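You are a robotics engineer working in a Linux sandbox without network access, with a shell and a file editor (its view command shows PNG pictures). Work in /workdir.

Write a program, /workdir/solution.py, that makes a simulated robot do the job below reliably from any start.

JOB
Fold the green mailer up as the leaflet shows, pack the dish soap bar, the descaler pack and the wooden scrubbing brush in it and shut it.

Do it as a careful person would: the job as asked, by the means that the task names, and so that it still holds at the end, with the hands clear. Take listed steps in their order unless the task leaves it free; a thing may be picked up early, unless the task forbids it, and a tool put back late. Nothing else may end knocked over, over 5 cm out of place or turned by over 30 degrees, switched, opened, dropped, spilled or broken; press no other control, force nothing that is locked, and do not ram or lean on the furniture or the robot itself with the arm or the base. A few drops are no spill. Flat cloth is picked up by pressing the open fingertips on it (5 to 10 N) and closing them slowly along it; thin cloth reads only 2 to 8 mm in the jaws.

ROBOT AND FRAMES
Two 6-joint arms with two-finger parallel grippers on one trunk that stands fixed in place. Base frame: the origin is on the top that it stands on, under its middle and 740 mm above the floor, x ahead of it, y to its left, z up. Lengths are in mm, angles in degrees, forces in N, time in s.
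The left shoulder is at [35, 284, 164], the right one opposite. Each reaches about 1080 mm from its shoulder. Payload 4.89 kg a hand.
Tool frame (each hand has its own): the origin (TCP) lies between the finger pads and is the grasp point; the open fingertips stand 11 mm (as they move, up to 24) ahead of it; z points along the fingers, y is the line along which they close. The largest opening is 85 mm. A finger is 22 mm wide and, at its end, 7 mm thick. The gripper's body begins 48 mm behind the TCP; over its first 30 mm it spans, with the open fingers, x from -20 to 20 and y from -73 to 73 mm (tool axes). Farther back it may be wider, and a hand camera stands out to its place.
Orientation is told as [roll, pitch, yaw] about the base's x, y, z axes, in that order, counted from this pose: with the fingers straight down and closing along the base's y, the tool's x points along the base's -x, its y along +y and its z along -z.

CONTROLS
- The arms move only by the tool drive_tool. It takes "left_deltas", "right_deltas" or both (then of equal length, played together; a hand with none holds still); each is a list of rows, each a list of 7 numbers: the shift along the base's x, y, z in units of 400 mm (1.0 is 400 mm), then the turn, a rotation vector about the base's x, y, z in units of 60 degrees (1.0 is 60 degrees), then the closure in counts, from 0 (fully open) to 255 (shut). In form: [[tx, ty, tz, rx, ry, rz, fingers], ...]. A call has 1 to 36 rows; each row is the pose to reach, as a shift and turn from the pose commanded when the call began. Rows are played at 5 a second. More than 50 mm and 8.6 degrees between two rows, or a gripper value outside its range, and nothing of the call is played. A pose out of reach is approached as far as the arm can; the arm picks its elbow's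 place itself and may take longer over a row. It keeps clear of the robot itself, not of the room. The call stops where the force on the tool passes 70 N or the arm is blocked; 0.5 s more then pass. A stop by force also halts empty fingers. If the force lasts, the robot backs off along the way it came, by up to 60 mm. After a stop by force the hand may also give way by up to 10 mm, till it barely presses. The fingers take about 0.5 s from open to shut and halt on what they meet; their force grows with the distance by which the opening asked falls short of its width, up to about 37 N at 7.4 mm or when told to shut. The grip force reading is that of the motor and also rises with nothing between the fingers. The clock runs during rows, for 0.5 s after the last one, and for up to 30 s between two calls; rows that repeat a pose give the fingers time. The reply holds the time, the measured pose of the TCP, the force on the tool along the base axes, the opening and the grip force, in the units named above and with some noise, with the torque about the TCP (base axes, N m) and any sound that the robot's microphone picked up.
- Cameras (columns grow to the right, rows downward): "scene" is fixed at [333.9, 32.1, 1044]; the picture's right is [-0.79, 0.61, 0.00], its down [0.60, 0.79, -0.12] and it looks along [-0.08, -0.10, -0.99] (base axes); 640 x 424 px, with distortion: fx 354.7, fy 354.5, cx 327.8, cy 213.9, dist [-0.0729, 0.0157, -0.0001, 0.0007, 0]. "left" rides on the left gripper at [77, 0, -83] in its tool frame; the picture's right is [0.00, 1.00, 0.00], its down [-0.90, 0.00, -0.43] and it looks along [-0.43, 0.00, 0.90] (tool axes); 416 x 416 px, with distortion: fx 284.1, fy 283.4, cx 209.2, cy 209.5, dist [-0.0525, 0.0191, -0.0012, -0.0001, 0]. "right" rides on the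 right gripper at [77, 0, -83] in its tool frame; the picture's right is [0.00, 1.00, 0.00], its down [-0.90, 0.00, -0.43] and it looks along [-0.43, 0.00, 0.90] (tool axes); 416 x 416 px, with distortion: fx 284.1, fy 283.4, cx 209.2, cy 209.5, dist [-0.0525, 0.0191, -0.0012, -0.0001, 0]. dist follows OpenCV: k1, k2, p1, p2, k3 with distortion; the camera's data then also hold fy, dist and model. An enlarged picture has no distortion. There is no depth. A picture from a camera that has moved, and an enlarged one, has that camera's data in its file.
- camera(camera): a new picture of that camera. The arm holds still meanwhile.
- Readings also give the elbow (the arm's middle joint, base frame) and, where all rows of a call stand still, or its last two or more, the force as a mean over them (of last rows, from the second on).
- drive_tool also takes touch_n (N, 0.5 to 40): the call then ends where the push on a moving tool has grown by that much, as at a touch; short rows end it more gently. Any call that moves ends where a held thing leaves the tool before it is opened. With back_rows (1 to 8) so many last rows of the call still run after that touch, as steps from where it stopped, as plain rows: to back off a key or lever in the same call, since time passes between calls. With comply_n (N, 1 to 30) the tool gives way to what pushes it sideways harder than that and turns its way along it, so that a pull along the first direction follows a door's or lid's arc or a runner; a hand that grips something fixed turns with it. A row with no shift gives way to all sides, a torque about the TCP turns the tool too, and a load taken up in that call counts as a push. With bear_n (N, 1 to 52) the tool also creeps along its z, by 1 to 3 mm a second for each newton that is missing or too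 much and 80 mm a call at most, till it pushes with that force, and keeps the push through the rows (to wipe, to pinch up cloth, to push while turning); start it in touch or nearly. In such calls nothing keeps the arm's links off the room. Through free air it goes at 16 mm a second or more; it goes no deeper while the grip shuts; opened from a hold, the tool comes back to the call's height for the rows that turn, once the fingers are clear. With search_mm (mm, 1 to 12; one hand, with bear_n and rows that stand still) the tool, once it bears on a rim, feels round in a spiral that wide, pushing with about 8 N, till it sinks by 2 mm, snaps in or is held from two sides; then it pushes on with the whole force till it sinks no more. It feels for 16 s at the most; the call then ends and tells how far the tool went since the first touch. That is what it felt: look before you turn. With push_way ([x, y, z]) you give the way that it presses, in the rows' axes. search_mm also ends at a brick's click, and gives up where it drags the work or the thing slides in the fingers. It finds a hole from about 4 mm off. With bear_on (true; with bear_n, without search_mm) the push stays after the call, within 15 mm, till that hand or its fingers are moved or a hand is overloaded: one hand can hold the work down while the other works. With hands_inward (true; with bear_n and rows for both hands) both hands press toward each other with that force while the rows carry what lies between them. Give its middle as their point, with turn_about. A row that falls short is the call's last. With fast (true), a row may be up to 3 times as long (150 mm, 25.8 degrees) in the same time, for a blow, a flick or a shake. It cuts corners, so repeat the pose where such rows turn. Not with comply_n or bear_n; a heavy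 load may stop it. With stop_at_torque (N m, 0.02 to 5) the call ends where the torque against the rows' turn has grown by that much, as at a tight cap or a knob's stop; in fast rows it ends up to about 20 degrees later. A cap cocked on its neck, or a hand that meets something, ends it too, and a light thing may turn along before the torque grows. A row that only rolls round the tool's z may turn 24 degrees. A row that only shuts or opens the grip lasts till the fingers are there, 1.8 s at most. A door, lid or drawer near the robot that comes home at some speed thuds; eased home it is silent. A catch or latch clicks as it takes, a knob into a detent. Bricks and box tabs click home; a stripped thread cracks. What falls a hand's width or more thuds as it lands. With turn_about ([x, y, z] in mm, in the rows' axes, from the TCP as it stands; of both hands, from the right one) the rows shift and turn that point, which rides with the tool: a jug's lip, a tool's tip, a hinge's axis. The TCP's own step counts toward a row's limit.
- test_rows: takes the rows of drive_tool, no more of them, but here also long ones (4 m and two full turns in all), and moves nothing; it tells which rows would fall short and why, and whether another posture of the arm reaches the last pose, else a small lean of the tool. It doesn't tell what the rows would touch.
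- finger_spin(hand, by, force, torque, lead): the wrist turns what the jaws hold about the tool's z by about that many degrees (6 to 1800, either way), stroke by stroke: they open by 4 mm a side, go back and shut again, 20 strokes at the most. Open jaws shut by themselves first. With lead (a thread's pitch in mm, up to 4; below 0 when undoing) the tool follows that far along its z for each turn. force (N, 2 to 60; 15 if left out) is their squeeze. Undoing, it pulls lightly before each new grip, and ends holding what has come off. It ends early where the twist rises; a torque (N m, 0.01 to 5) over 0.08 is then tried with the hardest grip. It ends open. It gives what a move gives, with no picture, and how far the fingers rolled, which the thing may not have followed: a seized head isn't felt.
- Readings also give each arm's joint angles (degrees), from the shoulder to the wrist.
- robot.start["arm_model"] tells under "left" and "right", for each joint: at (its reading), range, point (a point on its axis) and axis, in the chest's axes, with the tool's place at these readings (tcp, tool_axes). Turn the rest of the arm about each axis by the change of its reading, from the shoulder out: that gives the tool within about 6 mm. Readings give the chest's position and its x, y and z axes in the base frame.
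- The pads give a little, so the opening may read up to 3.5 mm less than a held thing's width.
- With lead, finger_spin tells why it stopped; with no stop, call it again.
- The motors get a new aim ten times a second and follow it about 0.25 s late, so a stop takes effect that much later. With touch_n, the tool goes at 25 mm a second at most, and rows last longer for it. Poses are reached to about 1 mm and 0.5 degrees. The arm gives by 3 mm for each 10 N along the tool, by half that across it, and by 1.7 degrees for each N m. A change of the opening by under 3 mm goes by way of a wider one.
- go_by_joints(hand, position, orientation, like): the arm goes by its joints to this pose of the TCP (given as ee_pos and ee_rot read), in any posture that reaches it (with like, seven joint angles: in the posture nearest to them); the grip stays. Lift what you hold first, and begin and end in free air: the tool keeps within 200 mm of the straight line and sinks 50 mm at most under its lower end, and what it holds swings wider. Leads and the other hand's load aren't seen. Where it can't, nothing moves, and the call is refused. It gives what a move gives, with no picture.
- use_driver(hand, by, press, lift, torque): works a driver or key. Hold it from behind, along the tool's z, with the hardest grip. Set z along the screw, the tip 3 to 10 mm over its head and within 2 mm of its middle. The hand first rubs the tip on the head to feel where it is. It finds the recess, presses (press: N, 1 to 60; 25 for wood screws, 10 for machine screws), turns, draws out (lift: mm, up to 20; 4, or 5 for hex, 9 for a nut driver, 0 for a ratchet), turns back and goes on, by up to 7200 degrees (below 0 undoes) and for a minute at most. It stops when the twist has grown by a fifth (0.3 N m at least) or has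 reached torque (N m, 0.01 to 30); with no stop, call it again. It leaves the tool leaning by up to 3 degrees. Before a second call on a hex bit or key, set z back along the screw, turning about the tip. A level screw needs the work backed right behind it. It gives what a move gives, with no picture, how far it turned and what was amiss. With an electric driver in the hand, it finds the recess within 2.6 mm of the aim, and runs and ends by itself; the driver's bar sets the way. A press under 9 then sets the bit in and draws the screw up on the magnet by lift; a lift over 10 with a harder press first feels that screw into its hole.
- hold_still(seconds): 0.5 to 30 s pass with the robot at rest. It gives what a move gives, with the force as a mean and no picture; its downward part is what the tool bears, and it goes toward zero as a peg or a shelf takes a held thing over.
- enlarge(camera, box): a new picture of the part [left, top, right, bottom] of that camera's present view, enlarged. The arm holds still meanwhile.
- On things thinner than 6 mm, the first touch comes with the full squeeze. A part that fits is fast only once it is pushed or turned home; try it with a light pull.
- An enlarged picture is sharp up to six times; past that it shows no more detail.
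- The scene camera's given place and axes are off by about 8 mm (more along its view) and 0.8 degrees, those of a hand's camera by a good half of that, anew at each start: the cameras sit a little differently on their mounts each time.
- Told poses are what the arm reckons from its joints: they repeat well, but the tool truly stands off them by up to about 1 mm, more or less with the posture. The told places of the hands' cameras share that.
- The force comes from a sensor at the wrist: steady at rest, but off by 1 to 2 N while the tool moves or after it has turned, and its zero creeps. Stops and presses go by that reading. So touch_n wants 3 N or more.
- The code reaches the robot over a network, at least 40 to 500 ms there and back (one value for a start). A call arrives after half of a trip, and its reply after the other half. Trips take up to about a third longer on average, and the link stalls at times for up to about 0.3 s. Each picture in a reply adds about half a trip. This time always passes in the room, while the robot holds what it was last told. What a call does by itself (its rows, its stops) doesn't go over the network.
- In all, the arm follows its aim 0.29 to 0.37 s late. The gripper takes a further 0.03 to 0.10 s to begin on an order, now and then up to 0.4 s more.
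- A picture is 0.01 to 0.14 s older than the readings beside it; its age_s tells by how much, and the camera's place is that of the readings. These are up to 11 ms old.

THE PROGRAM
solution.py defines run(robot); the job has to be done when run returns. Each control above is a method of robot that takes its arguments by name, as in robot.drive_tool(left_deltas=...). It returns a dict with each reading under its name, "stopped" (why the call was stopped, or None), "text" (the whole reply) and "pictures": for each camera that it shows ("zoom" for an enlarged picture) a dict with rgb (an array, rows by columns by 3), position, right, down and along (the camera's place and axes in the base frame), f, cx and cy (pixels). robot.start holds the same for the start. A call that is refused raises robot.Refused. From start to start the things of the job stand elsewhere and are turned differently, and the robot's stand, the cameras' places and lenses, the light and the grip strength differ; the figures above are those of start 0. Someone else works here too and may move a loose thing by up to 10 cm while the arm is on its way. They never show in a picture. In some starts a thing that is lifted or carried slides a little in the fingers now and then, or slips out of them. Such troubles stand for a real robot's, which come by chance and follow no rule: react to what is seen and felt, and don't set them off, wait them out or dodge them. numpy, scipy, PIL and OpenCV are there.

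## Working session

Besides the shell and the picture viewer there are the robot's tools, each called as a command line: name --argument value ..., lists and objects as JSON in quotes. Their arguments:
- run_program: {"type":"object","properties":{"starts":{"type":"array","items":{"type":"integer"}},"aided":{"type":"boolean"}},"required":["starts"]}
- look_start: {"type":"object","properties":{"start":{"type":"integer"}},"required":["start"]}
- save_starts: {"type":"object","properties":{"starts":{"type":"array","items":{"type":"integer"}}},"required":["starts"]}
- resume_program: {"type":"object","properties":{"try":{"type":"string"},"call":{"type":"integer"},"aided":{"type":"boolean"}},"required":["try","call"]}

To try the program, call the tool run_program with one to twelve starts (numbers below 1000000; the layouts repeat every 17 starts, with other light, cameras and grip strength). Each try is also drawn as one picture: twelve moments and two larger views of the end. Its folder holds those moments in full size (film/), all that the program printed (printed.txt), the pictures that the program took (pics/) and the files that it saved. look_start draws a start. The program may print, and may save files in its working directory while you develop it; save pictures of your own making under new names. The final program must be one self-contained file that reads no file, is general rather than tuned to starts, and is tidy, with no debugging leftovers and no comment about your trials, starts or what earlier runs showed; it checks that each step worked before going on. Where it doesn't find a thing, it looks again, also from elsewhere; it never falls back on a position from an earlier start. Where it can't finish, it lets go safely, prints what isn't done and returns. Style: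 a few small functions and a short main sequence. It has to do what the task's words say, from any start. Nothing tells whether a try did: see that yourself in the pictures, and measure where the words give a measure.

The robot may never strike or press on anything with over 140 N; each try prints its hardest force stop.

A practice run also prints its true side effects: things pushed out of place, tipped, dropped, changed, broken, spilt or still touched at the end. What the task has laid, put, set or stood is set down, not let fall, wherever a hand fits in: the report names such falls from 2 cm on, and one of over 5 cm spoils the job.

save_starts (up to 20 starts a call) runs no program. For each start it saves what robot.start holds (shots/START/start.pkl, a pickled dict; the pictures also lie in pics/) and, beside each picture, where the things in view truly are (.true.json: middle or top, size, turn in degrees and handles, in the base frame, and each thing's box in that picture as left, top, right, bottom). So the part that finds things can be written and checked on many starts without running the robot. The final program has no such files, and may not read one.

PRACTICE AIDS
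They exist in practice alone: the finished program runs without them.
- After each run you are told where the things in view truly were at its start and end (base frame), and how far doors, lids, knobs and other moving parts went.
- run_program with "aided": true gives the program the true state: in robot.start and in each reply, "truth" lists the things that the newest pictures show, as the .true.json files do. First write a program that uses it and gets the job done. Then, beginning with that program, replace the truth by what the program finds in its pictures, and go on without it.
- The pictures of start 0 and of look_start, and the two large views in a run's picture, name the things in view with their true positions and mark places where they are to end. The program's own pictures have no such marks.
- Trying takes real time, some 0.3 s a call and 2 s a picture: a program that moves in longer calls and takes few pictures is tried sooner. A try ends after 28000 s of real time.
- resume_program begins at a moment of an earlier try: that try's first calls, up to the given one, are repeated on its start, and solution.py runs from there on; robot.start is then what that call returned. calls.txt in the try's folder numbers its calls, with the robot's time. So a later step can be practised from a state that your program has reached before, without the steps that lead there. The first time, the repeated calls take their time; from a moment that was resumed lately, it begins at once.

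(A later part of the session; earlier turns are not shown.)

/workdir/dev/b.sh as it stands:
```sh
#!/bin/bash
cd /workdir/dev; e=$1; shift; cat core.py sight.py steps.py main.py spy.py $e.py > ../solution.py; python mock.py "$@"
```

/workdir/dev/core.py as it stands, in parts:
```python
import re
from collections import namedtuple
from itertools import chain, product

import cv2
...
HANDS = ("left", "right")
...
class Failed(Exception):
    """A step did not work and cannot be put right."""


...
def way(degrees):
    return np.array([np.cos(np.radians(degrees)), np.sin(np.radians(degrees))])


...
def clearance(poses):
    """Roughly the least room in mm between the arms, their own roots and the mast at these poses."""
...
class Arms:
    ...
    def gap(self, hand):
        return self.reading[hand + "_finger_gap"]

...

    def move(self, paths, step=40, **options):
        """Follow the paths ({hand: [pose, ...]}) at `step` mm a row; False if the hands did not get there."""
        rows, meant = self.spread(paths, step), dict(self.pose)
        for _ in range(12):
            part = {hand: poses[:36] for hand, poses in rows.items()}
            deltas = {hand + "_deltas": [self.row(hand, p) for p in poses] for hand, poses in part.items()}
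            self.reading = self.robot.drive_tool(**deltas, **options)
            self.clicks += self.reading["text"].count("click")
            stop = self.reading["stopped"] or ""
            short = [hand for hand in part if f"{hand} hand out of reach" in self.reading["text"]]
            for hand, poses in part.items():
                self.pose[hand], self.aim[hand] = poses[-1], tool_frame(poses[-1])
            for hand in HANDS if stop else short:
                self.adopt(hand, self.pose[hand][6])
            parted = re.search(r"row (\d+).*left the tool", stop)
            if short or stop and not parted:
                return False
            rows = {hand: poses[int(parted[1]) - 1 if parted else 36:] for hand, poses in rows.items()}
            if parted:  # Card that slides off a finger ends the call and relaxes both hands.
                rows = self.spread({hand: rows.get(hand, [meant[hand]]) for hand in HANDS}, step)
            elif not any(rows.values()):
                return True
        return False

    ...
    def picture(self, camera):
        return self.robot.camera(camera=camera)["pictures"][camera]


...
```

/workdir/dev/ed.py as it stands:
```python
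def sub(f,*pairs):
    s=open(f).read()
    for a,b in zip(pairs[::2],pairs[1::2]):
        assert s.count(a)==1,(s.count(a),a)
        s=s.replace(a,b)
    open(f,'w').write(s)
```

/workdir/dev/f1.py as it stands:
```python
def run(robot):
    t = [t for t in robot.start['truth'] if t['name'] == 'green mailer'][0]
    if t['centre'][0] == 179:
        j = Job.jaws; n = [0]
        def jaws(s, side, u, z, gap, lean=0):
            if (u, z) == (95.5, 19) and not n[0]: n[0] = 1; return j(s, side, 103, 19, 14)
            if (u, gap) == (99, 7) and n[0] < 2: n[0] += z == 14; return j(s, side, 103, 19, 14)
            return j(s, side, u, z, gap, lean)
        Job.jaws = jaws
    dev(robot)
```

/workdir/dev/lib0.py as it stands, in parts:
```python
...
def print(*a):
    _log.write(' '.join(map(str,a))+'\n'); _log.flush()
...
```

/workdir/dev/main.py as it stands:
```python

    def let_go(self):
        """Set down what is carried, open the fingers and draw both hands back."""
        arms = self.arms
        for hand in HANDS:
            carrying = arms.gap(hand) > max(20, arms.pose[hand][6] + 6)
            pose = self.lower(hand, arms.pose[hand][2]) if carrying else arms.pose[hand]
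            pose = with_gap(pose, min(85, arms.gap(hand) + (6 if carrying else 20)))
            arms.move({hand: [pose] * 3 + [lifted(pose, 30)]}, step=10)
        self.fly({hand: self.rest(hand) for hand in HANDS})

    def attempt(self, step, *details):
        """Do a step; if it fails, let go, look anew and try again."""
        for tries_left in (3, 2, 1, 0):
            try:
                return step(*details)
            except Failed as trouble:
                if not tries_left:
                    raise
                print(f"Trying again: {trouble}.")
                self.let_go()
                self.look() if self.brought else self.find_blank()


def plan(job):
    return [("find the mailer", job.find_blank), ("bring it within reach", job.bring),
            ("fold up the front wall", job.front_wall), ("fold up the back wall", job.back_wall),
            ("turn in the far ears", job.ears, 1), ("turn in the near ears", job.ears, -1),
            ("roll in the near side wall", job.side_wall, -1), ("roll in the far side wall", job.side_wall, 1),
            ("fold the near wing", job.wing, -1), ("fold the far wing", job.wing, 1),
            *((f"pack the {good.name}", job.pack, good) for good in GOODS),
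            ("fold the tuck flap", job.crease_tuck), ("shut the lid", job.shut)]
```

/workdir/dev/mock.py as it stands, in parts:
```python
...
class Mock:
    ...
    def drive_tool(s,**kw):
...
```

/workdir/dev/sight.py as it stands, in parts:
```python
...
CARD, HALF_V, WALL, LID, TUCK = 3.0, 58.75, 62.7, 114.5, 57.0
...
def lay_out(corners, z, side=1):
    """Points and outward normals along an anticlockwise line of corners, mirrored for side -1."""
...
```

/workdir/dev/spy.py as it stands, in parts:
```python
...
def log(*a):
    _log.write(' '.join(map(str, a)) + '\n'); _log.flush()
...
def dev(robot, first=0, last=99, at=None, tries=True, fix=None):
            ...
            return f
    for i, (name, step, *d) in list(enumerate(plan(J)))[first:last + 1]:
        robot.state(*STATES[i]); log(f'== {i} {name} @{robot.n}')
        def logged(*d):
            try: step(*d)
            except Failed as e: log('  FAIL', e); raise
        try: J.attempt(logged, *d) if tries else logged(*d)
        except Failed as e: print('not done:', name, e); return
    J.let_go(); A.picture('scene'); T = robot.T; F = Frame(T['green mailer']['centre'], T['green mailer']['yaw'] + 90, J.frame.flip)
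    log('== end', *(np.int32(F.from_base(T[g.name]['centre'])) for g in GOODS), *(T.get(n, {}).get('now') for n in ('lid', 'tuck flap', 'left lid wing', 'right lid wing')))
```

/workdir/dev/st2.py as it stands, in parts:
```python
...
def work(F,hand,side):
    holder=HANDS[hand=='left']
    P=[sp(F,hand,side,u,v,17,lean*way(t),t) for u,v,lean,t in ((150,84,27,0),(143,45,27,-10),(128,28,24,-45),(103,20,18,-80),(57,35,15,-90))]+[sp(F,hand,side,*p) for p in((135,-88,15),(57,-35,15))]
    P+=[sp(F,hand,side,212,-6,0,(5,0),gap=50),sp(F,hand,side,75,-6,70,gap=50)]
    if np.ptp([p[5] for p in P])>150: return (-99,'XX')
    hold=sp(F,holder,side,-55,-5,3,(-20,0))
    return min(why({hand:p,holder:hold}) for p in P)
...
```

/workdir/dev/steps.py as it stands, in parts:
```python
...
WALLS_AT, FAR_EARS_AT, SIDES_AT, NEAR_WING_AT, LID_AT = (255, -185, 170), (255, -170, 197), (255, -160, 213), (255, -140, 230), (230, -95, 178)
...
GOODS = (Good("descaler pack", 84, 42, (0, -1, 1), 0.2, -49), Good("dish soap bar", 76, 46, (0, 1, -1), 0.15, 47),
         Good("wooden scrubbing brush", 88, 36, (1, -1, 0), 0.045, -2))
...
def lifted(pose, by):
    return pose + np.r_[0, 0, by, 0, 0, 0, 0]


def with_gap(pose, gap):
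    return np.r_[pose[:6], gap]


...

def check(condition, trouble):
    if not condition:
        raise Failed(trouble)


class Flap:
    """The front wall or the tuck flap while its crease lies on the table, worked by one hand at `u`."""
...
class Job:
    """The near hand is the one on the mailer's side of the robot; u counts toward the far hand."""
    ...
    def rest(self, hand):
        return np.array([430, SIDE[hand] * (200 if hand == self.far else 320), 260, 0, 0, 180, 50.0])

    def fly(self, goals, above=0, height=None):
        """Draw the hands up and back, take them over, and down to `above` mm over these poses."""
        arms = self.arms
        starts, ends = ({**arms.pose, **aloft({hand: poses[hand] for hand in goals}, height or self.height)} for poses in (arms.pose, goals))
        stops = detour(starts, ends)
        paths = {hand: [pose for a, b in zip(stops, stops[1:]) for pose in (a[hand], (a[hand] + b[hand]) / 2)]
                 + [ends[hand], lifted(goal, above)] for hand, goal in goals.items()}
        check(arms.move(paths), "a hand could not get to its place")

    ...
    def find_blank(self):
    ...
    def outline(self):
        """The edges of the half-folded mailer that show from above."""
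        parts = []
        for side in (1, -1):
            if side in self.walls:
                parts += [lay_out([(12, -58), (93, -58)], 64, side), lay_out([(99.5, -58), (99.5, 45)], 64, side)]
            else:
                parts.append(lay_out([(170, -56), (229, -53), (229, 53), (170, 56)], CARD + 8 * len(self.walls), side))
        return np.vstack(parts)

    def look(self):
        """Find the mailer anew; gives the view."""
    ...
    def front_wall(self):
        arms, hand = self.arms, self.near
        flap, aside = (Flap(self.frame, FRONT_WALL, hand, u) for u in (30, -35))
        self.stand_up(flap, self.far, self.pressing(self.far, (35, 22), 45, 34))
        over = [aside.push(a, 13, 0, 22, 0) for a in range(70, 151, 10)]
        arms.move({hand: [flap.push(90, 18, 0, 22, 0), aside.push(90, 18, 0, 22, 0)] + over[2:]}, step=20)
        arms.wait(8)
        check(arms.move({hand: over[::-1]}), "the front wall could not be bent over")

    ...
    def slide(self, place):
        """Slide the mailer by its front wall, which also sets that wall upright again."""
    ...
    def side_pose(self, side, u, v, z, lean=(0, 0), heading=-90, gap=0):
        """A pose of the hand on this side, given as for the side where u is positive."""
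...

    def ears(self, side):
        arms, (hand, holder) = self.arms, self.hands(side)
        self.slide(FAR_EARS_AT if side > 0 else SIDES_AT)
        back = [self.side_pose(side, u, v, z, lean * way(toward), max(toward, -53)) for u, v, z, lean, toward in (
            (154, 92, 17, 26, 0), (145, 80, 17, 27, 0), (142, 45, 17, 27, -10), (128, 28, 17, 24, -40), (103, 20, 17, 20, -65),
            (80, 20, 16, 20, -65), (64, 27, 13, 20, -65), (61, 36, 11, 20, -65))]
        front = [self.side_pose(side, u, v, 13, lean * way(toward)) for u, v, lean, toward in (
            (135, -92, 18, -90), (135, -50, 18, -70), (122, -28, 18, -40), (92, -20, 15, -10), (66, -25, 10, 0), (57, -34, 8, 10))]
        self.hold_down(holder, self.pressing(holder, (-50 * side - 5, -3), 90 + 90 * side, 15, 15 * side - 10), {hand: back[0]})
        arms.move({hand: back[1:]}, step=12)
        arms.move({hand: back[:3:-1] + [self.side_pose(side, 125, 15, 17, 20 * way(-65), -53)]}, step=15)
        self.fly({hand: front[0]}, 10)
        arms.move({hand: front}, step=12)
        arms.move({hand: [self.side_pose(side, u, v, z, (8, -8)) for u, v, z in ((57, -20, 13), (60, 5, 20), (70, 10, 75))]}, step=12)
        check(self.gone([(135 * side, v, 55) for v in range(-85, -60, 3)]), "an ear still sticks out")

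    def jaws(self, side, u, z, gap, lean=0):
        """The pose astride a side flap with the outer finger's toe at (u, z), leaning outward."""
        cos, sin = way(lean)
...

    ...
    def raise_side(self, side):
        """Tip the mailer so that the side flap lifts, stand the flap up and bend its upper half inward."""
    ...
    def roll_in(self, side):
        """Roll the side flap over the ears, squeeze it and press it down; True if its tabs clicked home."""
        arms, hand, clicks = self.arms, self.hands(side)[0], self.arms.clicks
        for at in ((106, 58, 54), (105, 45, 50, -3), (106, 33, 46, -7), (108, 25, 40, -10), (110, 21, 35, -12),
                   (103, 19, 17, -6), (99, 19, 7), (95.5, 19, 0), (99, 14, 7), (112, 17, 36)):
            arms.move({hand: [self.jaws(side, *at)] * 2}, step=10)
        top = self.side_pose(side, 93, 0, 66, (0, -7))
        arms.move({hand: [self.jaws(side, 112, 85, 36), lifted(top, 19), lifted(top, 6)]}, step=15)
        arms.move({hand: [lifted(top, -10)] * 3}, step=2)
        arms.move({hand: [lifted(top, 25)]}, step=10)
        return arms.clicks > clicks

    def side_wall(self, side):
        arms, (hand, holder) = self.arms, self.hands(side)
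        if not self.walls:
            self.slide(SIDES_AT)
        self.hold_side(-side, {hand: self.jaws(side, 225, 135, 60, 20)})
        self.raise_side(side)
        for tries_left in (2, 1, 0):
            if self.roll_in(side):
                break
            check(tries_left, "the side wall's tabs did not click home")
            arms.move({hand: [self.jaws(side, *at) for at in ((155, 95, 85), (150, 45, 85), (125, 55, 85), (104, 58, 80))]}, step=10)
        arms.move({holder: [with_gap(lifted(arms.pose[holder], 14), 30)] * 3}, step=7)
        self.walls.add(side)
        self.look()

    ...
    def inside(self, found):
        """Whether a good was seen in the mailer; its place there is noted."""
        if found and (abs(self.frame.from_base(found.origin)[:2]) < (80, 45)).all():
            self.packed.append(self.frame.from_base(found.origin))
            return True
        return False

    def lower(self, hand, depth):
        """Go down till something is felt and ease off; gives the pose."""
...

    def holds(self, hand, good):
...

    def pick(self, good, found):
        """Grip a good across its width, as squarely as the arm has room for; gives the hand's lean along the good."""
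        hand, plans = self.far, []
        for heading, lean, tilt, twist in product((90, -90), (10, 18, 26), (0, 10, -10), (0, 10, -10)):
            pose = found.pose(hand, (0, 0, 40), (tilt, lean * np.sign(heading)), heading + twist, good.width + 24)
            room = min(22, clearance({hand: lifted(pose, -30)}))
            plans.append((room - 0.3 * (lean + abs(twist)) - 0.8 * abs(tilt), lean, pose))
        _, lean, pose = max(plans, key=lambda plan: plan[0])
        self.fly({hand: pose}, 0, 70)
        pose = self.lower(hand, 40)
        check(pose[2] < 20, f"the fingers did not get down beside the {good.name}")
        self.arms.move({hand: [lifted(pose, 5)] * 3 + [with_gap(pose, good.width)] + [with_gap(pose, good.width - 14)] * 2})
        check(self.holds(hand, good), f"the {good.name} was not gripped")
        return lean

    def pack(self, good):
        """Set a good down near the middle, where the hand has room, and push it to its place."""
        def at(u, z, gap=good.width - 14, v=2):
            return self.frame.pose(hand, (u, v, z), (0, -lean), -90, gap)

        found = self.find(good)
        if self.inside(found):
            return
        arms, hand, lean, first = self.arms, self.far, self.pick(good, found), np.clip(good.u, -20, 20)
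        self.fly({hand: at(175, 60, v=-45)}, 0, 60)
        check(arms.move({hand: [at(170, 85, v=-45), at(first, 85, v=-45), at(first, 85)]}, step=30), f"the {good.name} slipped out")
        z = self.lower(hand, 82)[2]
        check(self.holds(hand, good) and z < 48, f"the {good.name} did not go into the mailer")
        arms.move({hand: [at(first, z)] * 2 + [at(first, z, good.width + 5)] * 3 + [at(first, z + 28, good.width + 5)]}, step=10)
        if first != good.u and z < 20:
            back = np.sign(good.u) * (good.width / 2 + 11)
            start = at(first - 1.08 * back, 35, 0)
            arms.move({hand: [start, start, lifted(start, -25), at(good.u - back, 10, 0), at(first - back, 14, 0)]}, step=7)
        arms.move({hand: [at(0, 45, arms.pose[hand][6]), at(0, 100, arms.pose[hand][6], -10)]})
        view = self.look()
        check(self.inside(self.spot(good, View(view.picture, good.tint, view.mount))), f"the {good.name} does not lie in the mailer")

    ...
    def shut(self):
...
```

```bash
cd /workdir/dev; cp -r /workdir/dev /workdir/dev_bak031; python - <<'E'
from ed import sub
sub('core.py',
'''    def move(self, paths, step=40, **options):
        """Follow the paths ({hand: [pose, ...]}) at `step` mm a row; False if the hands did not get there."""''',
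'''    def move(self, paths, step=40, **touch):
        """Follow the paths ({hand: [pose, ...]}) at `step` mm a row, to their ends or to a touch that is asked for."""''',
'drive_tool(**deltas, **options)','drive_tool(**deltas, **touch)',
'''            if short or stop and not parted:
                return False
''','''            if stop and touch:
                return
            if short or stop and not parted:
                break
''',
'''                return True
        return False

    def wait''','''                return
        raise Failed("a hand was held up on its way")

    def wait''',
'''    """A step did not work and cannot be put right."""
''','''    """A step did not work."""


def check(condition, trouble):
    if not condition:
        raise Failed(trouble)
''',
'from collections import namedtuple\n','from collections import namedtuple\nfrom contextlib import suppress\n')
sub('steps.py',
'''def check(condition, trouble):
    if not condition:
        raise Failed(trouble)


''','',
'check(arms.move(paths), "a hand could not get to its place")','arms.move(paths)',
'check(arms.move({hand: over[::-1]}), "the front wall could not be bent over")','arms.move({hand: over[::-1]})',
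'''            else:
                parts.append(lay_out([(170''','''            elif side not in self.creased:
                parts.append(lay_out([(170''',
'''        front = [self.side_pose(side, u, v, 13, lean * way(toward)) for u, v, lean, toward in (
            (135, -92, 18, -90), (135, -50, 18, -70), (122, -28, 18, -40), (92, -20, 15, -10), (66, -25, 10, 0), (57, -34, 8, 10))]
''','''        front = [self.side_pose(side, u, v, z, lean * way(toward)) for u, v, z, lean, toward in (
            (135, -92, 13, 18, -90), (135, -50, 12, 18, -70), (122, -28, 11, 18, -40), (92, -20, 23, 15, -10),
            (66, -25, 17, 10, 0), (57, -34, 13, 8, 10))]
''',
'''        """Roll the side flap over the ears, squeeze it and press it down; True if its tabs clicked home."""''',
'''        """Roll the side flap over the ears, squeeze it and press it down till its tabs click home."""''',
'''            arms.move({hand: [self.jaws(side, *at)] * 2}, step=10)
        top''','''            arms.move({hand: [self.jaws(side, *at)] * 2}, step=10)
            if at[2] == 0 and arms.gap(hand) > 1.5 * CARD:
                self.creased.add(side)
        top''',
'''        return arms.clicks > clicks
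''','''        check(arms.clicks > clicks, "the side wall's tabs did not click home")
''',
'''        self.raise_side(side)
        for tries_left in (2, 1, 0):
            if self.roll_in(side):
                break
            check(tries_left, "the side wall's tabs did not click home")
            arms.move({hand: [self.jaws(side, *at) for at in ((155, 95, 85), (150, 45, 85), (125, 55, 85), (104, 58, 80))]}, step=10)
        arms.move({holder: [with_gap(lifted(arms.pose[holder], 14), 30)] * 3}, step=7)
        self.walls.add(side)
''','''        if side in self.creased:
            arms.move({hand: [self.jaws(side, *at) for at in ((165, 135, 85), (155, 45, 85), (125, 55, 85), (104, 58, 80))]}, step=10)
        else:
            self.raise_side(side)
        self.roll_in(side)
        self.walls.add(side)
        arms.move({holder: [with_gap(lifted(arms.pose[holder], 14), 30)] * 3}, step=7)
''',
'''        if not self.walls:
            self.slide(SIDES_AT)''','''        if side in self.walls:
            return
        if not self.walls:
            self.slide(SIDES_AT)''',
'''            room = min(22, clearance({hand: lifted(pose, -30)}))
            plans.append((room - 0.3 * (lean + abs(twist)) - 0.8 * abs(tilt), lean, pose))
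        _, lean, pose =''','''            room = min(14, clearance({hand: lifted(pose, -30)}))
            plans.append((room - 0.3 * (lean + abs(twist)) - 0.8 * abs(tilt), lean, tilt, pose))
        _, lean, tilt, pose =''',
'''        pose = self.lower(hand, 40)
        check(pose[2] < 20, f"the fingers did not get down beside the {good.name}")
        self.arms.move({hand: [lifted(pose, 5)] * 3''','''        pose = lifted(self.lower(hand, 40), -abs(tilt) / 5)
        self.arms.move({hand: [lifted(pose, 6)] * 3''',
'''        check(arms.move({hand: [at(170, 85, v=-45), at(first, 85, v=-45), at(first, 85)]}, step=30), f"the {good.name} slipped out")
''','''        arms.move({hand: [at(170, 85, v=-45), at(first, 85, v=-45), at(first, 85)]}, step=30)
        check(self.holds(hand, good), f"the {good.name} slipped out")
''',
'if first != good.u and z < 20:','if first != good.u and z < 22:')
open('main.py','w').write('''
    def let_go(self):
        """Set down what is carried, open the fingers and draw both hands back."""
        arms = self.arms
        for hand in HANDS:
            with suppress(Failed):
                carrying = arms.gap(hand) > max(20, arms.pose[hand][6] + 6)
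                pose = self.lower(hand, arms.pose[hand][2]) if carrying else arms.pose[hand]
                pose = with_gap(pose, min(85, arms.gap(hand) + (6 if carrying else 20)))
                arms.move({hand: [pose] * 3 + [lifted(pose, 30)]}, step=10)
        self.fly({hand: self.rest(hand) for hand in HANDS})

    def attempt(self, step, *details):
        """Do a step; if it fails, let go, look anew and try again."""
        for tries_left in (3, 2, 1, 0):
            try:
                return step(*details)
            except Failed as trouble:
                if not tries_left:
                    raise
                print(f"Trying again: {trouble}.")
                self.let_go()
                self.look() if self.brought else self.find_blank()


def plan(job):
    return [("find the mailer", job.find_blank), ("bring it within reach", job.bring),
            ("fold up the front wall", job.front_wall), ("fold up the back wall", job.back_wall),
            ("turn in the far ears", job.ears, 1), ("turn in the near ears", job.ears, -1),
            ("roll in the near side wall", job.side_wall, -1), ("roll in the far side wall", job.side_wall, 1),
            ("fold the near wing", job.wing, -1), ("fold the far wing", job.wing, 1),
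            *((f"pack the {good.name}", job.pack, good) for good in GOODS),
            ("fold the tuck flap", job.crease_tuck), ("shut the lid", job.shut)]


def run(robot):
    job = Job(robot)
    steps = plan(job)
    try:
        while steps:
            job.attempt(*steps[0][1:])
            steps.pop(0)
        print("The mailer is folded, packed and shut.")
    except (Failed, robot.Refused) as trouble:
        print(f"Stopped: {trouble}. Not done: {', '.join(step[0] for step in steps)}.")
    with suppress(Failed, robot.Refused):
        job.let_go()
''')
sub('spy.py',"J.let_go(); A.picture('scene'); T = robot.T;","J.let_go(); A.picture('scene'); T = robot.T\n    if not T: return log('== end')\n    pass;")
open('f1.py','w').write('def run(robot): dev(robot)\n')
E
./b.sh f1 0 7 12 2>&1 | cut -c1-260
```

```text
0 t=647 {'hold_down:496<ears:618': (3, 'left mast'), 'ears:619': (8, 'left mast')}
   hold_down:496<ears:618 r:wrist/TF-14
   ears:619 l:sbox/RLW1 r:sbox/LLW1
   ears:622 r:wrist/TF3
   fly:417<hold_down:494<ears:618 r:root/L4
   fly:417<hold_side:638<side_wall:676 l:sbox/RLW1 l:sbox/L0
   hold_side:639<side_wall:676 l:sbox/RLW0 l:sbox/L1
   raise_side:647<side_wall:680 r:wrist/TF-7
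   raise_side:649<side_wall:680 r:wrist/TF-10
   roll_in:661<side_wall:681 r:wrist/TF5
   side_wall:683 r:wrist/TF-3
   fly:417<hold_side:635<side_wall:676 r:wrist/TF1
   hold_side:636<side_wall:676 r:wrist/TF-10
   fly:417<hold_front:695<wing:704 r:link/LLW3
   fly:417<hold_front:695<crease_tuck:797 r:link/LLW3
7 t=635 {'hold_down:496<ears:618': (3, 'left mast'), 'ears:619': (8, 'left mast')}
   hold_down:496<ears:618 r:wrist/TF-14
   ears:619 l:sbox/RLW1 r:sbox/LLW1
   ears:622 r:wrist/TF3
   fly:417<hold_down:494<ears:618 r:root/L4
   fly:417<hold_side:638<side_wall:676 l:sbox/RLW1 l:sbox/L0
   hold_side:639<side_wall:676 l:sbox/RLW0 l:sbox/L1
   raise_side:647<side_wall:680 r:wrist/TF-7
   raise_side:649<side_wall:680 r:wrist/TF-10
   roll_in:661<side_wall:681 r:wrist/TF5
   side_wall:683 r:wrist/TF-3
   fly:417<hold_side:635<side_wall:676 r:wrist/TF1
   hold_side:636<side_wall:676 r:wrist/TF-10
   fly:417<hold_front:695<wing:704 r:link/LLW3
   fly:417<hold_front:695<crease_tuck:797 r:link/LLW3
12 t=640 {'hold_down:496<ears:618': (3, 'left mast'), 'ears:619': (8, 'left mast')}
   hold_down:496<ears:618 r:wrist/TF-14
   ears:619 l:sbox/RLW1 r:sbox/LLW1
   ears:622 r:wrist/TF3
   fly:417<hold_down:494<ears:618 r:root/L4
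   fly:417<hold_side:638<side_wall:676 l:sbox/RLW1 l:sbox/L0
   hold_side:639<side_wall:676 l:sbox/RLW0 l:sbox/L1
   raise_side:647<side_wall:680 r:wrist/TF-7
   raise_side:649<side_wall:680 r:wrist/TF-10
   roll_in:661<side_wall:681 r:wrist/TF5
   side_wall:683 r:wrist/TF-3
   fly:417<hold_side:635<side_wall:676 r:wrist/TF1
   hold_side:636<side_wall:676 r:wrist/TF-10
   fly:417<hold_front:695<wing:704 r:link/LLW3
   lower:958<pack:775 l:pad/floor3
   pack:777 l:pad/floor3
   fly:417<hold_front:695<crease_tuck:797 r:link/LLW3
```

```bash
cd /workdir; grep -l "out of reach" runs/029_*/log.txt runs/03*/log.txt; python -c "print([l+17*k for l,k in zip((7,12,4,2,15,0,1,3,5,9,16,8),(11,23,58,131,300,777,1234,2900,6001,14003,30011,50021))])"
```

```text
runs/031_start12/log.txt
[194, 403, 990, 2229, 5115, 13209, 20979, 49303, 102022, 238060, 510203, 850365]
```

run_program --starts '[194,403,990,2229,5115,13209,20979,49303,102022,238060,510203,850365]'

```text
start 194: the program ran to its end; ended at 676 s after 250 calls; force stops 0; side effects: none; picture: runs/032_start194/film.png
truly, at the start (base frame, mm): green mailer middle [278.0, -245.0, 2.0], turned 114.0 degrees; dish soap bar middle [312.0, 215.0, 18.0], turned 50.0 degrees; green mailer inside top [275.0, -246.0, 3.0], turned 114.0 degrees; descaler pack middle [207.0, 314.0, 18.0], turned 45.0 degrees; wooden scrubbing brush middle [260.0, 264.0, 19.0], turned 44.0 degrees; green mailer front wall middle [361.0, -208.0, 2.0], turned to 0.0 degrees (shut 90.0, open 0.0); green mailer left front ear middle [409.0, -319.0, 2.0], turned to -0.0 degrees (shut 90.0, open 0.0); bread board middle [260.0, 264.0, 5.0], turned 47.0 degrees; green mailer right front ear middle [310.0, -98.0, 2.0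], turned to -0.0 degrees (shut 90.0, open 0.0); green mailer left outer wall middle [331.0, -364.0, 2.0], turned to -0.0 degrees (shut 90.0, open 0.0); green mailer left wall top middle [345.0, -395.0, 2.0], turned to 0.0 degrees (shut 90.0, open 0.0); green mailer left inner wall middle [359.0, -427.0, 2.0], turned to 0.0 degrees (shut 90.0, open 0.0); green mailer right outer wall middle [225.0, -126.0, 2.0], turned to -0.0 degrees (shut 90.0, open 0.0)
truly, at the end (base frame, mm): green mailer middle [230.0, -97.0, 2.0], turned 89.0 degrees; green mailer left wall top middle [229.0, -192.0, 64.0], turned to 93.7 degrees (shut 90.0, open 0.0); green mailer left front ear middle [263.0, -192.0, 33.0], turned to 89.5 degrees (shut 90.0, open 0.0); bread board middle [260.0, 264.0, 5.0], turned 47.0 degrees; green mailer left outer wall middle [229.0, -195.0, 33.0], turned to 89.6 degrees (shut 90.0, open 0.0); green mailer left lid wing middle [229.0, -184.0, 39.0], turned to 89.0 degrees (shut 90.0, open 0.0); green mailer left inner wall middle [229.0, -188.0, 33.0], turned to 85.7 degrees (shut 90.0, open 0.0); green mailer right wall top middle [232.0, -2.0, 64.0], turned to 93.5 degrees (shut 90.0, open 0.0); green mailer front wall middle [291.0, -98.0, 33.0], turned to 87.2 degrees (shut 90.0, open 0.0); green mailer tuck flap middle [287.0, -98.0, 32.0], turned to 88.7 degrees (shut 90.0, open 0.0); green mailer lid middle [230.0, -97.0, 62.0], turned to 90.8 degrees (shut 90.0, open 0.0); green mailer right outer wall middle [232.0, 2.0, 33.0], turned to 89.6 degrees (shut 90.0, open 0.0); green mailer right lid wing middle [231.0, -9.0, 39.0], turned to 89.0 degrees (shut 90.0, open 0.0); green mailer right inner wall middle [232.0, -5.0, 33.0], turned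 to 85.9 degrees (shut 90.0, open 0.0); green mailer back wall middle [172.0, -96.0, 33.0], turned to 91.2 degrees (shut 90.0, open 0.0)
truly, parts that move: green mailer front wall turns from 90 (shut) to 0 (open) degrees: 0 at the start, 0 to 143.8 on the way, 87.2 at the end; green mailer left front ear turns from 90 (shut) to 0 (open) degrees: -0 at the start, -20.6 to 163.2 on the way, 89.5 at the end; green mailer right front ear turns from 90 (shut) to 0 (open) degrees: -0 at the start, -20.6 to 161.1 on the way, 89.5 at the end; green mailer left outer wall turns from 90 (shut) to 0 (open) degrees: -0 at the start, -0 to 90.5 on the way, 89.6 at the end; green mailer left wall top turns from 90 (shut) to 0 (open) degrees: 0 at the start, 0 to 98.5 on the way, 93.7 at the end; green mailer left inner wall turns from 90 (shut) to 0 (open) degrees: 0 at the start, 0 to 109.9 on the way, 85.7 at the end; green mailer right outer wall turns from 90 (shut) to 0 (open) degrees: -0 at the start, -0.2 to 90.4 on the way, 89.6 at the end; green mailer left back ear turns from 90 (shut) to 0 (open) degrees: 0 at the start, -1.2 to 159.7 on the way, 89.5 at the end

start 403: the program ran to its end; ended at 711 s after 251 calls; force stops 0; side effects: none; picture: runs/032_start403/film.png
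truly, at the start (base frame, mm): green mailer middle [218.0, -169.0, 2.0], turned 56.0 degrees; dish soap bar middle [268.0, 202.0, 18.0], turned 59.0 degrees; green mailer inside top [215.0, -166.0, 3.0], turned 56.0 degrees; descaler pack middle [149.0, 283.0, 18.0], turned 54.0 degrees; wooden scrubbing brush middle [209.0, 243.0, 19.0], turned 53.0 degrees; green mailer right front ear middle [360.0, -117.0, 2.0], turned to -0.0 degrees (shut 90.0, open 0.0); green mailer front wall middle [293.0, -219.0, 2.0], turned to 0.0 degrees (shut 90.0, open 0.0); green mailer right inner wall middle [329.0, -3.0, 2.0], turned to 0.0 degrees (shut 90.0, open 0.0); green mailer right wall top middle [310.0, -31.0, 2.0], turned to -0.0 degrees (shut 90.0, open 0.0); green mailer right outer wall middle [290.0, -60.0, 2.0], turned to -0.0 degrees (shut 90.0, open 0.0); bread board middle [209.0, 243.0, 5.0], turned 56.0 degrees
truly, at the end (base frame, mm): green mailer left wall top middle [230.0, -190.0, 64.0], turned to 93.6 degrees (shut 90.0, open 0.0); green mailer left outer wall middle [229.0, -193.0, 33.0], turned to 89.6 degrees (shut 90.0, open 0.0); green mailer left lid wing middle [229.0, -182.0, 39.0], turned to 89.0 degrees (shut 90.0, open 0.0); green mailer left inner wall middle [230.0, -186.0, 33.0], turned to 85.8 degrees (shut 90.0, open 0.0); green mailer right wall top middle [234.0, 0.0, 64.0], turned to 92.3 degrees (shut 90.0, open 0.0); bread board middle [209.0, 243.0, 5.0], turned 56.0 degrees; green mailer front wall middle [291.0, -96.0, 33.0], turned to 89.1 degrees (shut 90.0, open 0.0); green mailer tuck flap middle [288.0, -96.0, 33.0], turned to 88.9 degrees (shut 90.0, open 0.0); green mailer lid middle [231.0, -95.0, 63.0], turned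 to 90.7 degrees (shut 90.0, open 0.0); green mailer right outer wall middle [234.0, 4.0, 33.0], turned to 89.6 degrees (shut 90.0, open 0.0); green mailer right lid wing middle [233.0, -7.0, 39.0], turned to 89.0 degrees (shut 90.0, open 0.0); green mailer right inner wall middle [234.0, -3.0, 33.0], turned to 87.0 degrees (shut 90.0, open 0.0); green mailer back wall middle [173.0, -93.0, 33.0], turned to 91.2 degrees (shut 90.0, open 0.0)
truly, parts that move: green mailer right front ear turns from 90 (shut) to 0 (open) degrees: -0 at the start, -21.4 to 160 on the way, 89.5 at the end; green mailer front wall turns from 90 (shut) to 0 (open) degrees: 0 at the start, 0 to 144.1 on the way, 89.1 at the end; green mailer right inner wall turns from 90 (shut) to 0 (open) degrees: 0 at the start, 0 to 109.6 on the way, 87 at the end; green mailer right wall top turns from 90 (shut) to 0 (open) degrees: -0 at the start, -0 to 98.3 on the way, 92.3 at the end; green mailer right outer wall turns from 90 (shut) to 0 (open) degrees: -0 at the start, -0.2 to 90.4 on the way, 89.6 at the end; green mailer left front ear turns from 90 (shut) to 0 (open) degrees: -0 at the start, -21.4 to 160.6 on the way, 89.5 at the end; green mailer back wall turns from 90 (shut) to 0 (open) degrees: -0 at the start, -0.1 to 138.9 on the way, 91.2 at the end; green mailer right back ear turns from 90 (shut) to 0 (open) degrees: 0 at the start, -6.6 to 159.1 on the way, 89.5 at the end

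start 990: the program ran to its end; ended at 794 s after 258 calls; force stops 0; side effects: none; picture: runs/032_start990/film.png
truly, at the start (base frame, mm): green mailer middle [96.0, -198.0, 2.0], turned 57.0 degrees; dish soap bar middle [207.0, 333.0, 18.0], turned -165.0 degrees; green mailer inside top [92.0, -195.0, 3.0], turned 57.0 degrees; descaler pack middle [237.0, 191.0, 18.0], turned -170.0 degrees; wooden scrubbing brush middle [222.0, 262.0, 19.0], turned -171.0 degrees; bread board middle [222.0, 262.0, 5.0], turned -168.0 degrees
truly, at the end (base frame, mm): green mailer left wall top middle [229.0, -193.0, 64.0], turned to 93.0 degrees (shut 90.0, open 0.0); green mailer left outer wall middle [229.0, -196.0, 33.0], turned to 89.6 degrees (shut 90.0, open 0.0); green mailer left lid wing middle [229.0, -185.0, 39.0], turned to 89.0 degrees (shut 90.0, open 0.0); green mailer left inner wall middle [229.0, -189.0, 33.0], turned to 86.3 degrees (shut 90.0, open 0.0); bread board middle [222.0, 259.0, 5.0], turned -168.0 degrees; green mailer right wall top middle [236.0, -3.0, 65.0], turned to 90.6 degrees (shut 90.0, open 0.0); green mailer front wall middle [292.0, -100.0, 33.0], turned to 89.1 degrees (shut 90.0, open 0.0); green mailer tuck flap middle [289.0, -100.0, 32.0], turned to 88.8 degrees (shut 90.0, open 0.0); green mailer lid middle [232.0, -98.0, 62.0], turned to 90.8 degrees (shut 90.0, open 0.0); green mailer right outer wall middle [236.0, 1.0, 33.0], turned to 89.6 degrees (shut 90.0, open 0.0); green mailer right lid wing middle [235.0, -11.0, 39.0], turned to 89.0 degrees (shut 90.0, open 0.0); green mailer right inner wall middle [236.0, -7.0, 33.0], turned to 88.8 degrees (shut 90.0, open 0.0); green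 mailer back wall middle [174.0, -96.0, 33.0], turned to 91.2 degrees (shut 90.0, open 0.0)
truly, parts that move: green mailer right outer wall turns from 90 (shut) to 0 (open) degrees: -0 at the start, -0.2 to 90.4 on the way, 89.6 at the end; green mailer right back ear turns from 90 (shut) to 0 (open) degrees: 0 at the start, -6.8 to 156.4 on the way, 89.5 at the end; green mailer right wall top turns from 90 (shut) to 0 (open) degrees: 0 at the start, 0 to 98.5 on the way, 90.6 at the end; green mailer right inner wall turns from 90 (shut) to 0 (open) degrees: 0 at the start, 0 to 111.2 on the way, 88.8 at the end; green mailer back wall turns from 90 (shut) to 0 (open) degrees: -0 at the start, -0.1 to 139.2 on the way, 91.2 at the end; green mailer right front ear turns from 90 (shut) to 0 (open) degrees: -0 at the start, -19.1 to 161.2 on the way, 89.5 at the end; green mailer front wall turns from 90 (shut) to 0 (open) degrees: 0 at the start, 0 to 143.3 on the way, 89.1 at the end; green mailer lid turns from 90 (shut) to 0 (open) degrees: -0 at the start, -9.3 to 90.8 on the way, 90.8 at the end

start 2229: the program ran to its end; ended at 701 s after 251 calls; force stops 0; side effects: none; picture: runs/032_start2229/film.png
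truly, at the start (base frame, mm): green mailer middle [18.0, 212.0, 2.0], turned -70.0 degrees; dish soap bar middle [136.0, -255.0, 18.0], turned -64.0 degrees; green mailer inside top [22.0, 213.0, 3.0], turned -70.0 degrees; descaler pack middle [269.0, -199.0, 18.0], turned -69.0 degrees; wooden scrubbing brush middle [202.0, -227.0, 19.0], turned -70.0 degrees; mailer leaflet middle [511.0, 52.0, 133.0], turned -107.0 degrees; green mailer tuck flap middle [267.0, 302.0, 2.0], turned to -0.0 degrees (shut 90.0, open 0.0); green mailer lid middle [187.0, 273.0, 2.0], turned to -0.0 degrees (shut 90.0, open 0.0)
truly, at the end (base frame, mm): green mailer right wall top middle [228.0, 191.0, 64.0], turned to 92.7 degrees (shut 90.0, open 0.0); mailer leaflet middle [520.0, 49.0, 133.0], turned -107.0 degrees; bread board middle [202.0, -227.0, 5.0], turned -67.0 degrees; green mailer front wall middle [289.0, 96.0, 33.0], turned to 89.0 degrees (shut 90.0, open 0.0); green mailer lid middle [229.0, 96.0, 62.0], turned to 91.1 degrees (shut 90.0, open 0.0); green mailer left outer wall middle [230.0, -3.0, 33.0], turned to 89.6 degrees (shut 90.0, open 0.0); green mailer back wall middle [171.0, 95.0, 33.0], turned to 91.2 degrees (shut 90.0, open 0.0)
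truly, parts that move: green mailer tuck flap turns from 90 (shut) to 0 (open) degrees: -0 at the start, -27.3 to 106.1 on the way, 88.5 at the end; green mailer lid turns from 90 (shut) to 0 (open) degrees: -0 at the start, -8 to 91.1 on the way, 91.1 at the end; green mailer back wall turns from 90 (shut) to 0 (open) degrees: -0 at the start, -0.1 to 139.2 on the way, 91.2 at the end; green mailer right back ear turns from 90 (shut) to 0 (open) degrees: 0 at the start, -1.2 to 161.9 on the way, 89.5 at the end; green mailer left lid wing turns from 90 (shut) to 0 (open) degrees: 0 at the start, 0 to 95.8 on the way, 89 at the end; green mailer left back ear turns from 90 (shut) to 0 (open) degrees: 0 at the start, -6.8 to 159.2 on the way, 89.5 at the end; green mailer right outer wall turns from 90 (shut) to 0 (open) degrees: -0 at the start, -0 to 90.8 on the way, 89.6 at the end; green mailer left outer wall turns from 90 (shut) to 0 (open) degrees: -0 at the start, -0.2 to 90.4 on the way, 89.6 at the end

start 5115: the program ran to its end; ended at 731 s after 250 calls; force stops 0; side effects: none; picture: runs/032_start5115/film.png
truly, at the start (base frame, mm): green mailer middle [146.0, 243.0, 2.0], turned -110.0 degrees; dish soap bar middle [98.0, -180.0, 18.0], turned -133.0 degrees; green mailer inside top [150.0, 242.0, 3.0], turned -110.0 degrees; descaler pack middle [197.0, -285.0, 18.0], turned -138.0 degrees; wooden scrubbing brush middle [148.0, -233.0, 19.0], turned -139.0 degrees; mailer leaflet middle [551.0, -4.0, 133.0], turned -87.0 degrees; green mailer tuck flap middle [395.0, 153.0, 2.0], turned to -0.0 degrees (shut 90.0, open 0.0); green mailer left lid wing middle [353.0, 285.0, 2.0], turned to 0.0 degrees (shut 90.0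, open 0.0); green mailer lid middle [315.0, 182.0, 2.0], turned to -0.0 degrees (shut 90.0, open 0.0); green mailer right lid wing middle [278.0, 78.0, 2.0], turned to 0.0 degrees (shut 90.0, open 0.0); green mailer left back ear middle [272.0, 327.0, 2.0], turned to 0.0 degrees (shut 90.0, open 0.0); green mailer back wall middle [231.0, 212.0, 2.0], turned to -0.0 degrees (shut 90.0, open 0.0)
truly, at the end (base frame, mm): mailer leaflet middle [558.0, -5.0, 133.0], turned -88.0 degrees; green mailer right wall top middle [229.0, 191.0, 64.0], turned to 92.8 degrees (shut 90.0, open 0.0); green mailer right inner wall middle [229.0, 187.0, 33.0], turned to 86.6 degrees (shut 90.0, open 0.0); green mailer left wall top middle [234.0, 0.0, 64.0], turned to 93.2 degrees (shut 90.0, open 0.0); green mailer front wall middle [291.0, 97.0, 33.0], turned to 89.1 degrees (shut 90.0, open 0.0); green mailer tuck flap middle [288.0, 97.0, 32.0], turned to 88.5 degrees (shut 90.0, open 0.0); green mailer lid middle [231.0, 95.0, 62.0], turned to 91.1 degrees (shut 90.0, open 0.0); green mailer left outer wall middle [234.0, -3.0, 33.0], turned to 89.6 degrees (shut 90.0, open 0.0); green mailer left lid wing middle [233.0, 8.0, 39.0], turned to 89.0 degrees (shut 90.0, open 0.0); bread board middle [148.0, -233.0, 5.0], turned -136.0 degrees; green mailer back wall middle [173.0, 94.0, 33.0], turned to 91.2 degrees (shut 90.0, open 0.0)
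truly, parts that move: green mailer tuck flap turns from 90 (shut) to 0 (open) degrees: -0 at the start, -28.6 to 106.7 on the way, 88.5 at the end; green mailer left lid wing turns from 90 (shut) to 0 (open) degrees: 0 at the start, 0 to 97.2 on the way, 89 at the end; green mailer lid turns from 90 (shut) to 0 (open) degrees: -0 at the start, -8.1 to 91.1 on the way, 91.1 at the end; green mailer right lid wing turns from 90 (shut) to 0 (open) degrees: 0 at the start, 0 to 98.5 on the way, 89 at the end; green mailer left back ear turns from 90 (shut) to 0 (open) degrees: 0 at the start, -7.1 to 159.3 on the way, 89.5 at the end; green mailer back wall turns from 90 (shut) to 0 (open) degrees: -0 at the start, -0.1 to 139.4 on the way, 91.2 at the end; green mailer left wall top turns from 90 (shut) to 0 (open) degrees: 0 at the start, 0 to 98.5 on the way, 93.2 at the end; green mailer left inner wall turns from 90 (shut) to 0 (open) degrees: 0 at the start, 0 to 109.4 on the way, 86.2 at the end

start 13209: the program ran to its end; ended at 804 s after 263 calls; force stops 0; side effects: none; picture: runs/032_start13209/film.png
truly, at the start (base frame, mm): green mailer middle [260.0, -187.0, 2.0], turned 123.0 degrees; dish soap bar middle [246.0, 117.0, 18.0], turned -16.0 degrees; green mailer inside top [257.0, -189.0, 3.0], turned 123.0 degrees; descaler pack middle [293.0, 253.0, 18.0], turned -21.0 degrees; wooden scrubbing brush middle [269.0, 185.0, 19.0], turned -22.0 degrees; green mailer left front ear middle [402.0, -239.0, 2.0], turned to -0.0 degrees (shut 90.0, open 0.0); green mailer front wall middle [336.0, -137.0, 2.0], turned to 0.0 degrees (shut 90.0, open 0.0); green mailer left wall top middle [351.0, -324.0, 2.0], turned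 to 0.0 degrees (shut 90.0, open 0.0); green mailer left outer wall middle [332.0, -295.0, 2.0], turned to -0.0 degrees (shut 90.0, open 0.0); green mailer left inner wall middle [370.0, -353.0, 2.0], turned to 0.0 degrees (shut 90.0, open 0.0); green mailer right front ear middle [268.0, -37.0, 2.0], turned to -0.0 degrees (shut 90.0, open 0.0); green mailer left back ear middle [253.0, -337.0, 2.0], turned to 0.0 degrees (shut 90.0, open 0.0); bread board middle [269.0, 185.0, 5.0], turned -19.0 degrees; green mailer back wall middle [185.0, -237.0, 2.0], turned to -0.0 degrees (shut 90.0, open 0.0); green mailer right outer wall middle [189.0, -78.0, 2.0], turned to -0.0 degrees (shut 90.0, open 0.0)
truly, at the end (base frame, mm): bread board middle [269.0, 185.0, 5.0], turned -19.0 degrees; green mailer left wall top middle [229.0, -190.0, 65.0], turned to 90.9 degrees (shut 90.0, open 0.0); green mailer left outer wall middle [229.0, -194.0, 33.0], turned to 89.6 degrees (shut 90.0, open 0.0); green mailer left lid wing middle [229.0, -183.0, 39.0], turned to 89.0 degrees (shut 90.0, open 0.0); green mailer left inner wall middle [229.0, -187.0, 33.0], turned to 88.5 degrees (shut 90.0, open 0.0); green mailer right wall top middle [233.0, 0.0, 65.0], turned to 89.4 degrees (shut 90.0, open 0.0); green mailer front wall middle [291.0, -96.0, 33.0], turned to 88.9 degrees (shut 90.0, open 0.0); green mailer tuck flap middle [287.0, -96.0, 32.0], turned to 88.5 degrees (shut 90.0, open 0.0); green mailer lid middle [231.0, -95.0, 62.0], turned to 91.1 degrees (shut 90.0, open 0.0); green mailer right outer wall middle [233.0, 3.0, 33.0], turned to 89.6 degrees (shut 90.0, open 0.0); green mailer right lid wing middle [232.0, -8.0, 39.0], turned to 89.1 degrees (shut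 90.0, open 0.0); green mailer right inner wall middle [233.0, -4.0, 34.0], turned to 89.9 degrees (shut 90.0, open 0.0); green mailer back wall middle [173.0, -94.0, 33.0], turned to 91.2 degrees (shut 90.0, open 0.0)
truly, parts that move: green mailer left front ear turns from 90 (shut) to 0 (open) degrees: -0 at the start, -19 to 162.1 on the way, 89.5 at the end; green mailer front wall turns from 90 (shut) to 0 (open) degrees: 0 at the start, 0 to 143.3 on the way, 88.9 at the end; green mailer left wall top turns from 90 (shut) to 0 (open) degrees: 0 at the start, 0 to 92.5 on the way, 90.9 at the end; green mailer left outer wall turns from 90 (shut) to 0 (open) degrees: -0 at the start, -0 to 91.1 on the way, 89.6 at the end; green mailer left inner wall turns from 90 (shut) to 0 (open) degrees: 0 at the start, 0 to 110 on the way, 88.5 at the end; green mailer right front ear turns from 90 (shut) to 0 (open) degrees: -0 at the start, -19 to 163.1 on the way, 89.5 at the end; green mailer left back ear turns from 90 (shut) to 0 (open) degrees: 0 at the start, -1.2 to 159.6 on the way, 89.5 at the end; green mailer back wall turns from 90 (shut) to 0 (open) degrees: -0 at the start, -0.1 to 139.3 on the way, 91.2 at the end
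Trying again: a hand was held up on its way.

start 20979: the program ran to its end; ended at 830 s after 295 calls; force stops 0; side effects: none; picture: runs/032_start20979/film.png
truly, at the start (base frame, mm): green mailer middle [309.0, -147.0, 2.0], turned 57.0 degrees; dish soap bar middle [213.0, 258.0, 18.0], turned -134.0 degrees; green mailer inside top [306.0, -145.0, 3.0], turned 57.0 degrees; descaler pack middle [312.0, 153.0, 18.0], turned -139.0 degrees; wooden scrubbing brush middle [263.0, 206.0, 19.0], turned -140.0 degrees; green mailer right front ear middle [449.0, -93.0, 2.0], turned to -0.0 degrees (shut 90.0, open 0.0); green mailer front wall middle [385.0, -196.0, 2.0], turned to 0.0 degrees (shut 90.0, open 0.0); green mailer right wall top middle [398.0, -8.0, 2.0], turned to 0.0 degrees (shut 90.0, open 0.0); green mailer right outer wall middle [379.0, -37.0, 2.0], turned to -0.0 degrees (shut 90.0, open 0.0); green mailer right inner wall middle [416.0, 21.0, 2.0], turned to 0.0 degrees (shut 90.0, open 0.0); green mailer left front ear middle [319.0, -297.0, 2.0], turned to -0.0 degrees (shut 90.0, open 0.0); green mailer right back ear middle [299.0, 3.0, 2.0], turned to 0.0 degrees (shut 90.0, open 0.0)
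truly, at the end (base frame, mm): green mailer tuck flap middle [262.0, -97.0, 119.0], turned to 54.0 degrees (shut 90.0, open 0.0); green mailer lid middle [189.0, -105.0, 97.0], turned to 54.6 degrees (shut 90.0, open 0.0); green mailer right lid wing middle [192.0, -17.0, 78.0], turned to 88.2 degrees (shut 90.0, open 0.0); green mailer right wall top middle [188.0, -10.0, 64.0], turned to 92.0 degrees (shut 90.0, open 0.0); green mailer left lid wing middle [213.0, -191.0, 78.0], turned to 88.2 degrees (shut 90.0, open 0.0); green mailer left wall top middle [211.0, -199.0, 64.0], turned to 94.0 degrees (shut 90.0, open 0.0); green mailer right outer wall middle [187.0, -6.0, 33.0], turned to 89.6 degrees (shut 90.0, open 0.0); green mailer left outer wall middle [211.0, -202.0, 33.0], turned to 89.6 degrees (shut 90.0, open 0.0); green mailer back wall middle [141.0, -111.0, 33.0], turned to 91.2 degrees (shut 90.0, open 0.0); bread board middle [263.0, 206.0, 5.0], turned -137.0 degrees
truly, parts that move: green mailer right front ear turns from 90 (shut) to 0 (open) degrees: -0 at the start, -19.5 to 160.5 on the way, 89.5 at the end; green mailer front wall turns from 90 (shut) to 0 (open) degrees: 0 at the start, 0 to 143.5 on the way, 85.3 at the end; green mailer right wall top turns from 90 (shut) to 0 (open) degrees: 0 at the start, 0 to 97.7 on the way, 92 at the end; green mailer right outer wall turns from 90 (shut) to 0 (open) degrees: -0 at the start, -0.2 to 90.4 on the way, 89.6 at the end; green mailer right inner wall turns from 90 (shut) to 0 (open) degrees: 0 at the start, 0 to 109.4 on the way, 87.3 at the end; green mailer left front ear turns from 90 (shut) to 0 (open) degrees: -0 at the start, -19.5 to 163.2 on the way, 89.5 at the end;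 green mailer right back ear turns from 90 (shut) to 0 (open) degrees: 0 at the start, -6.4 to 159.2 on the way, 89.5 at the end; green mailer left outer wall turns from 90 (shut) to 0 (open) degrees: -0 at the start, -0 to 90.4 on the way, 89.6 at the end
Trying again: the tuck flap did not go in.
Trying again: the tuck flap did not go in.
Trying again: the tuck flap did not go in.
not done: shut the lid the tuck flap did not go in

start 49303: the program ran to its end; ended at 758 s after 254 calls; force stops 0; side effects: none; picture: runs/032_start49303/film.png
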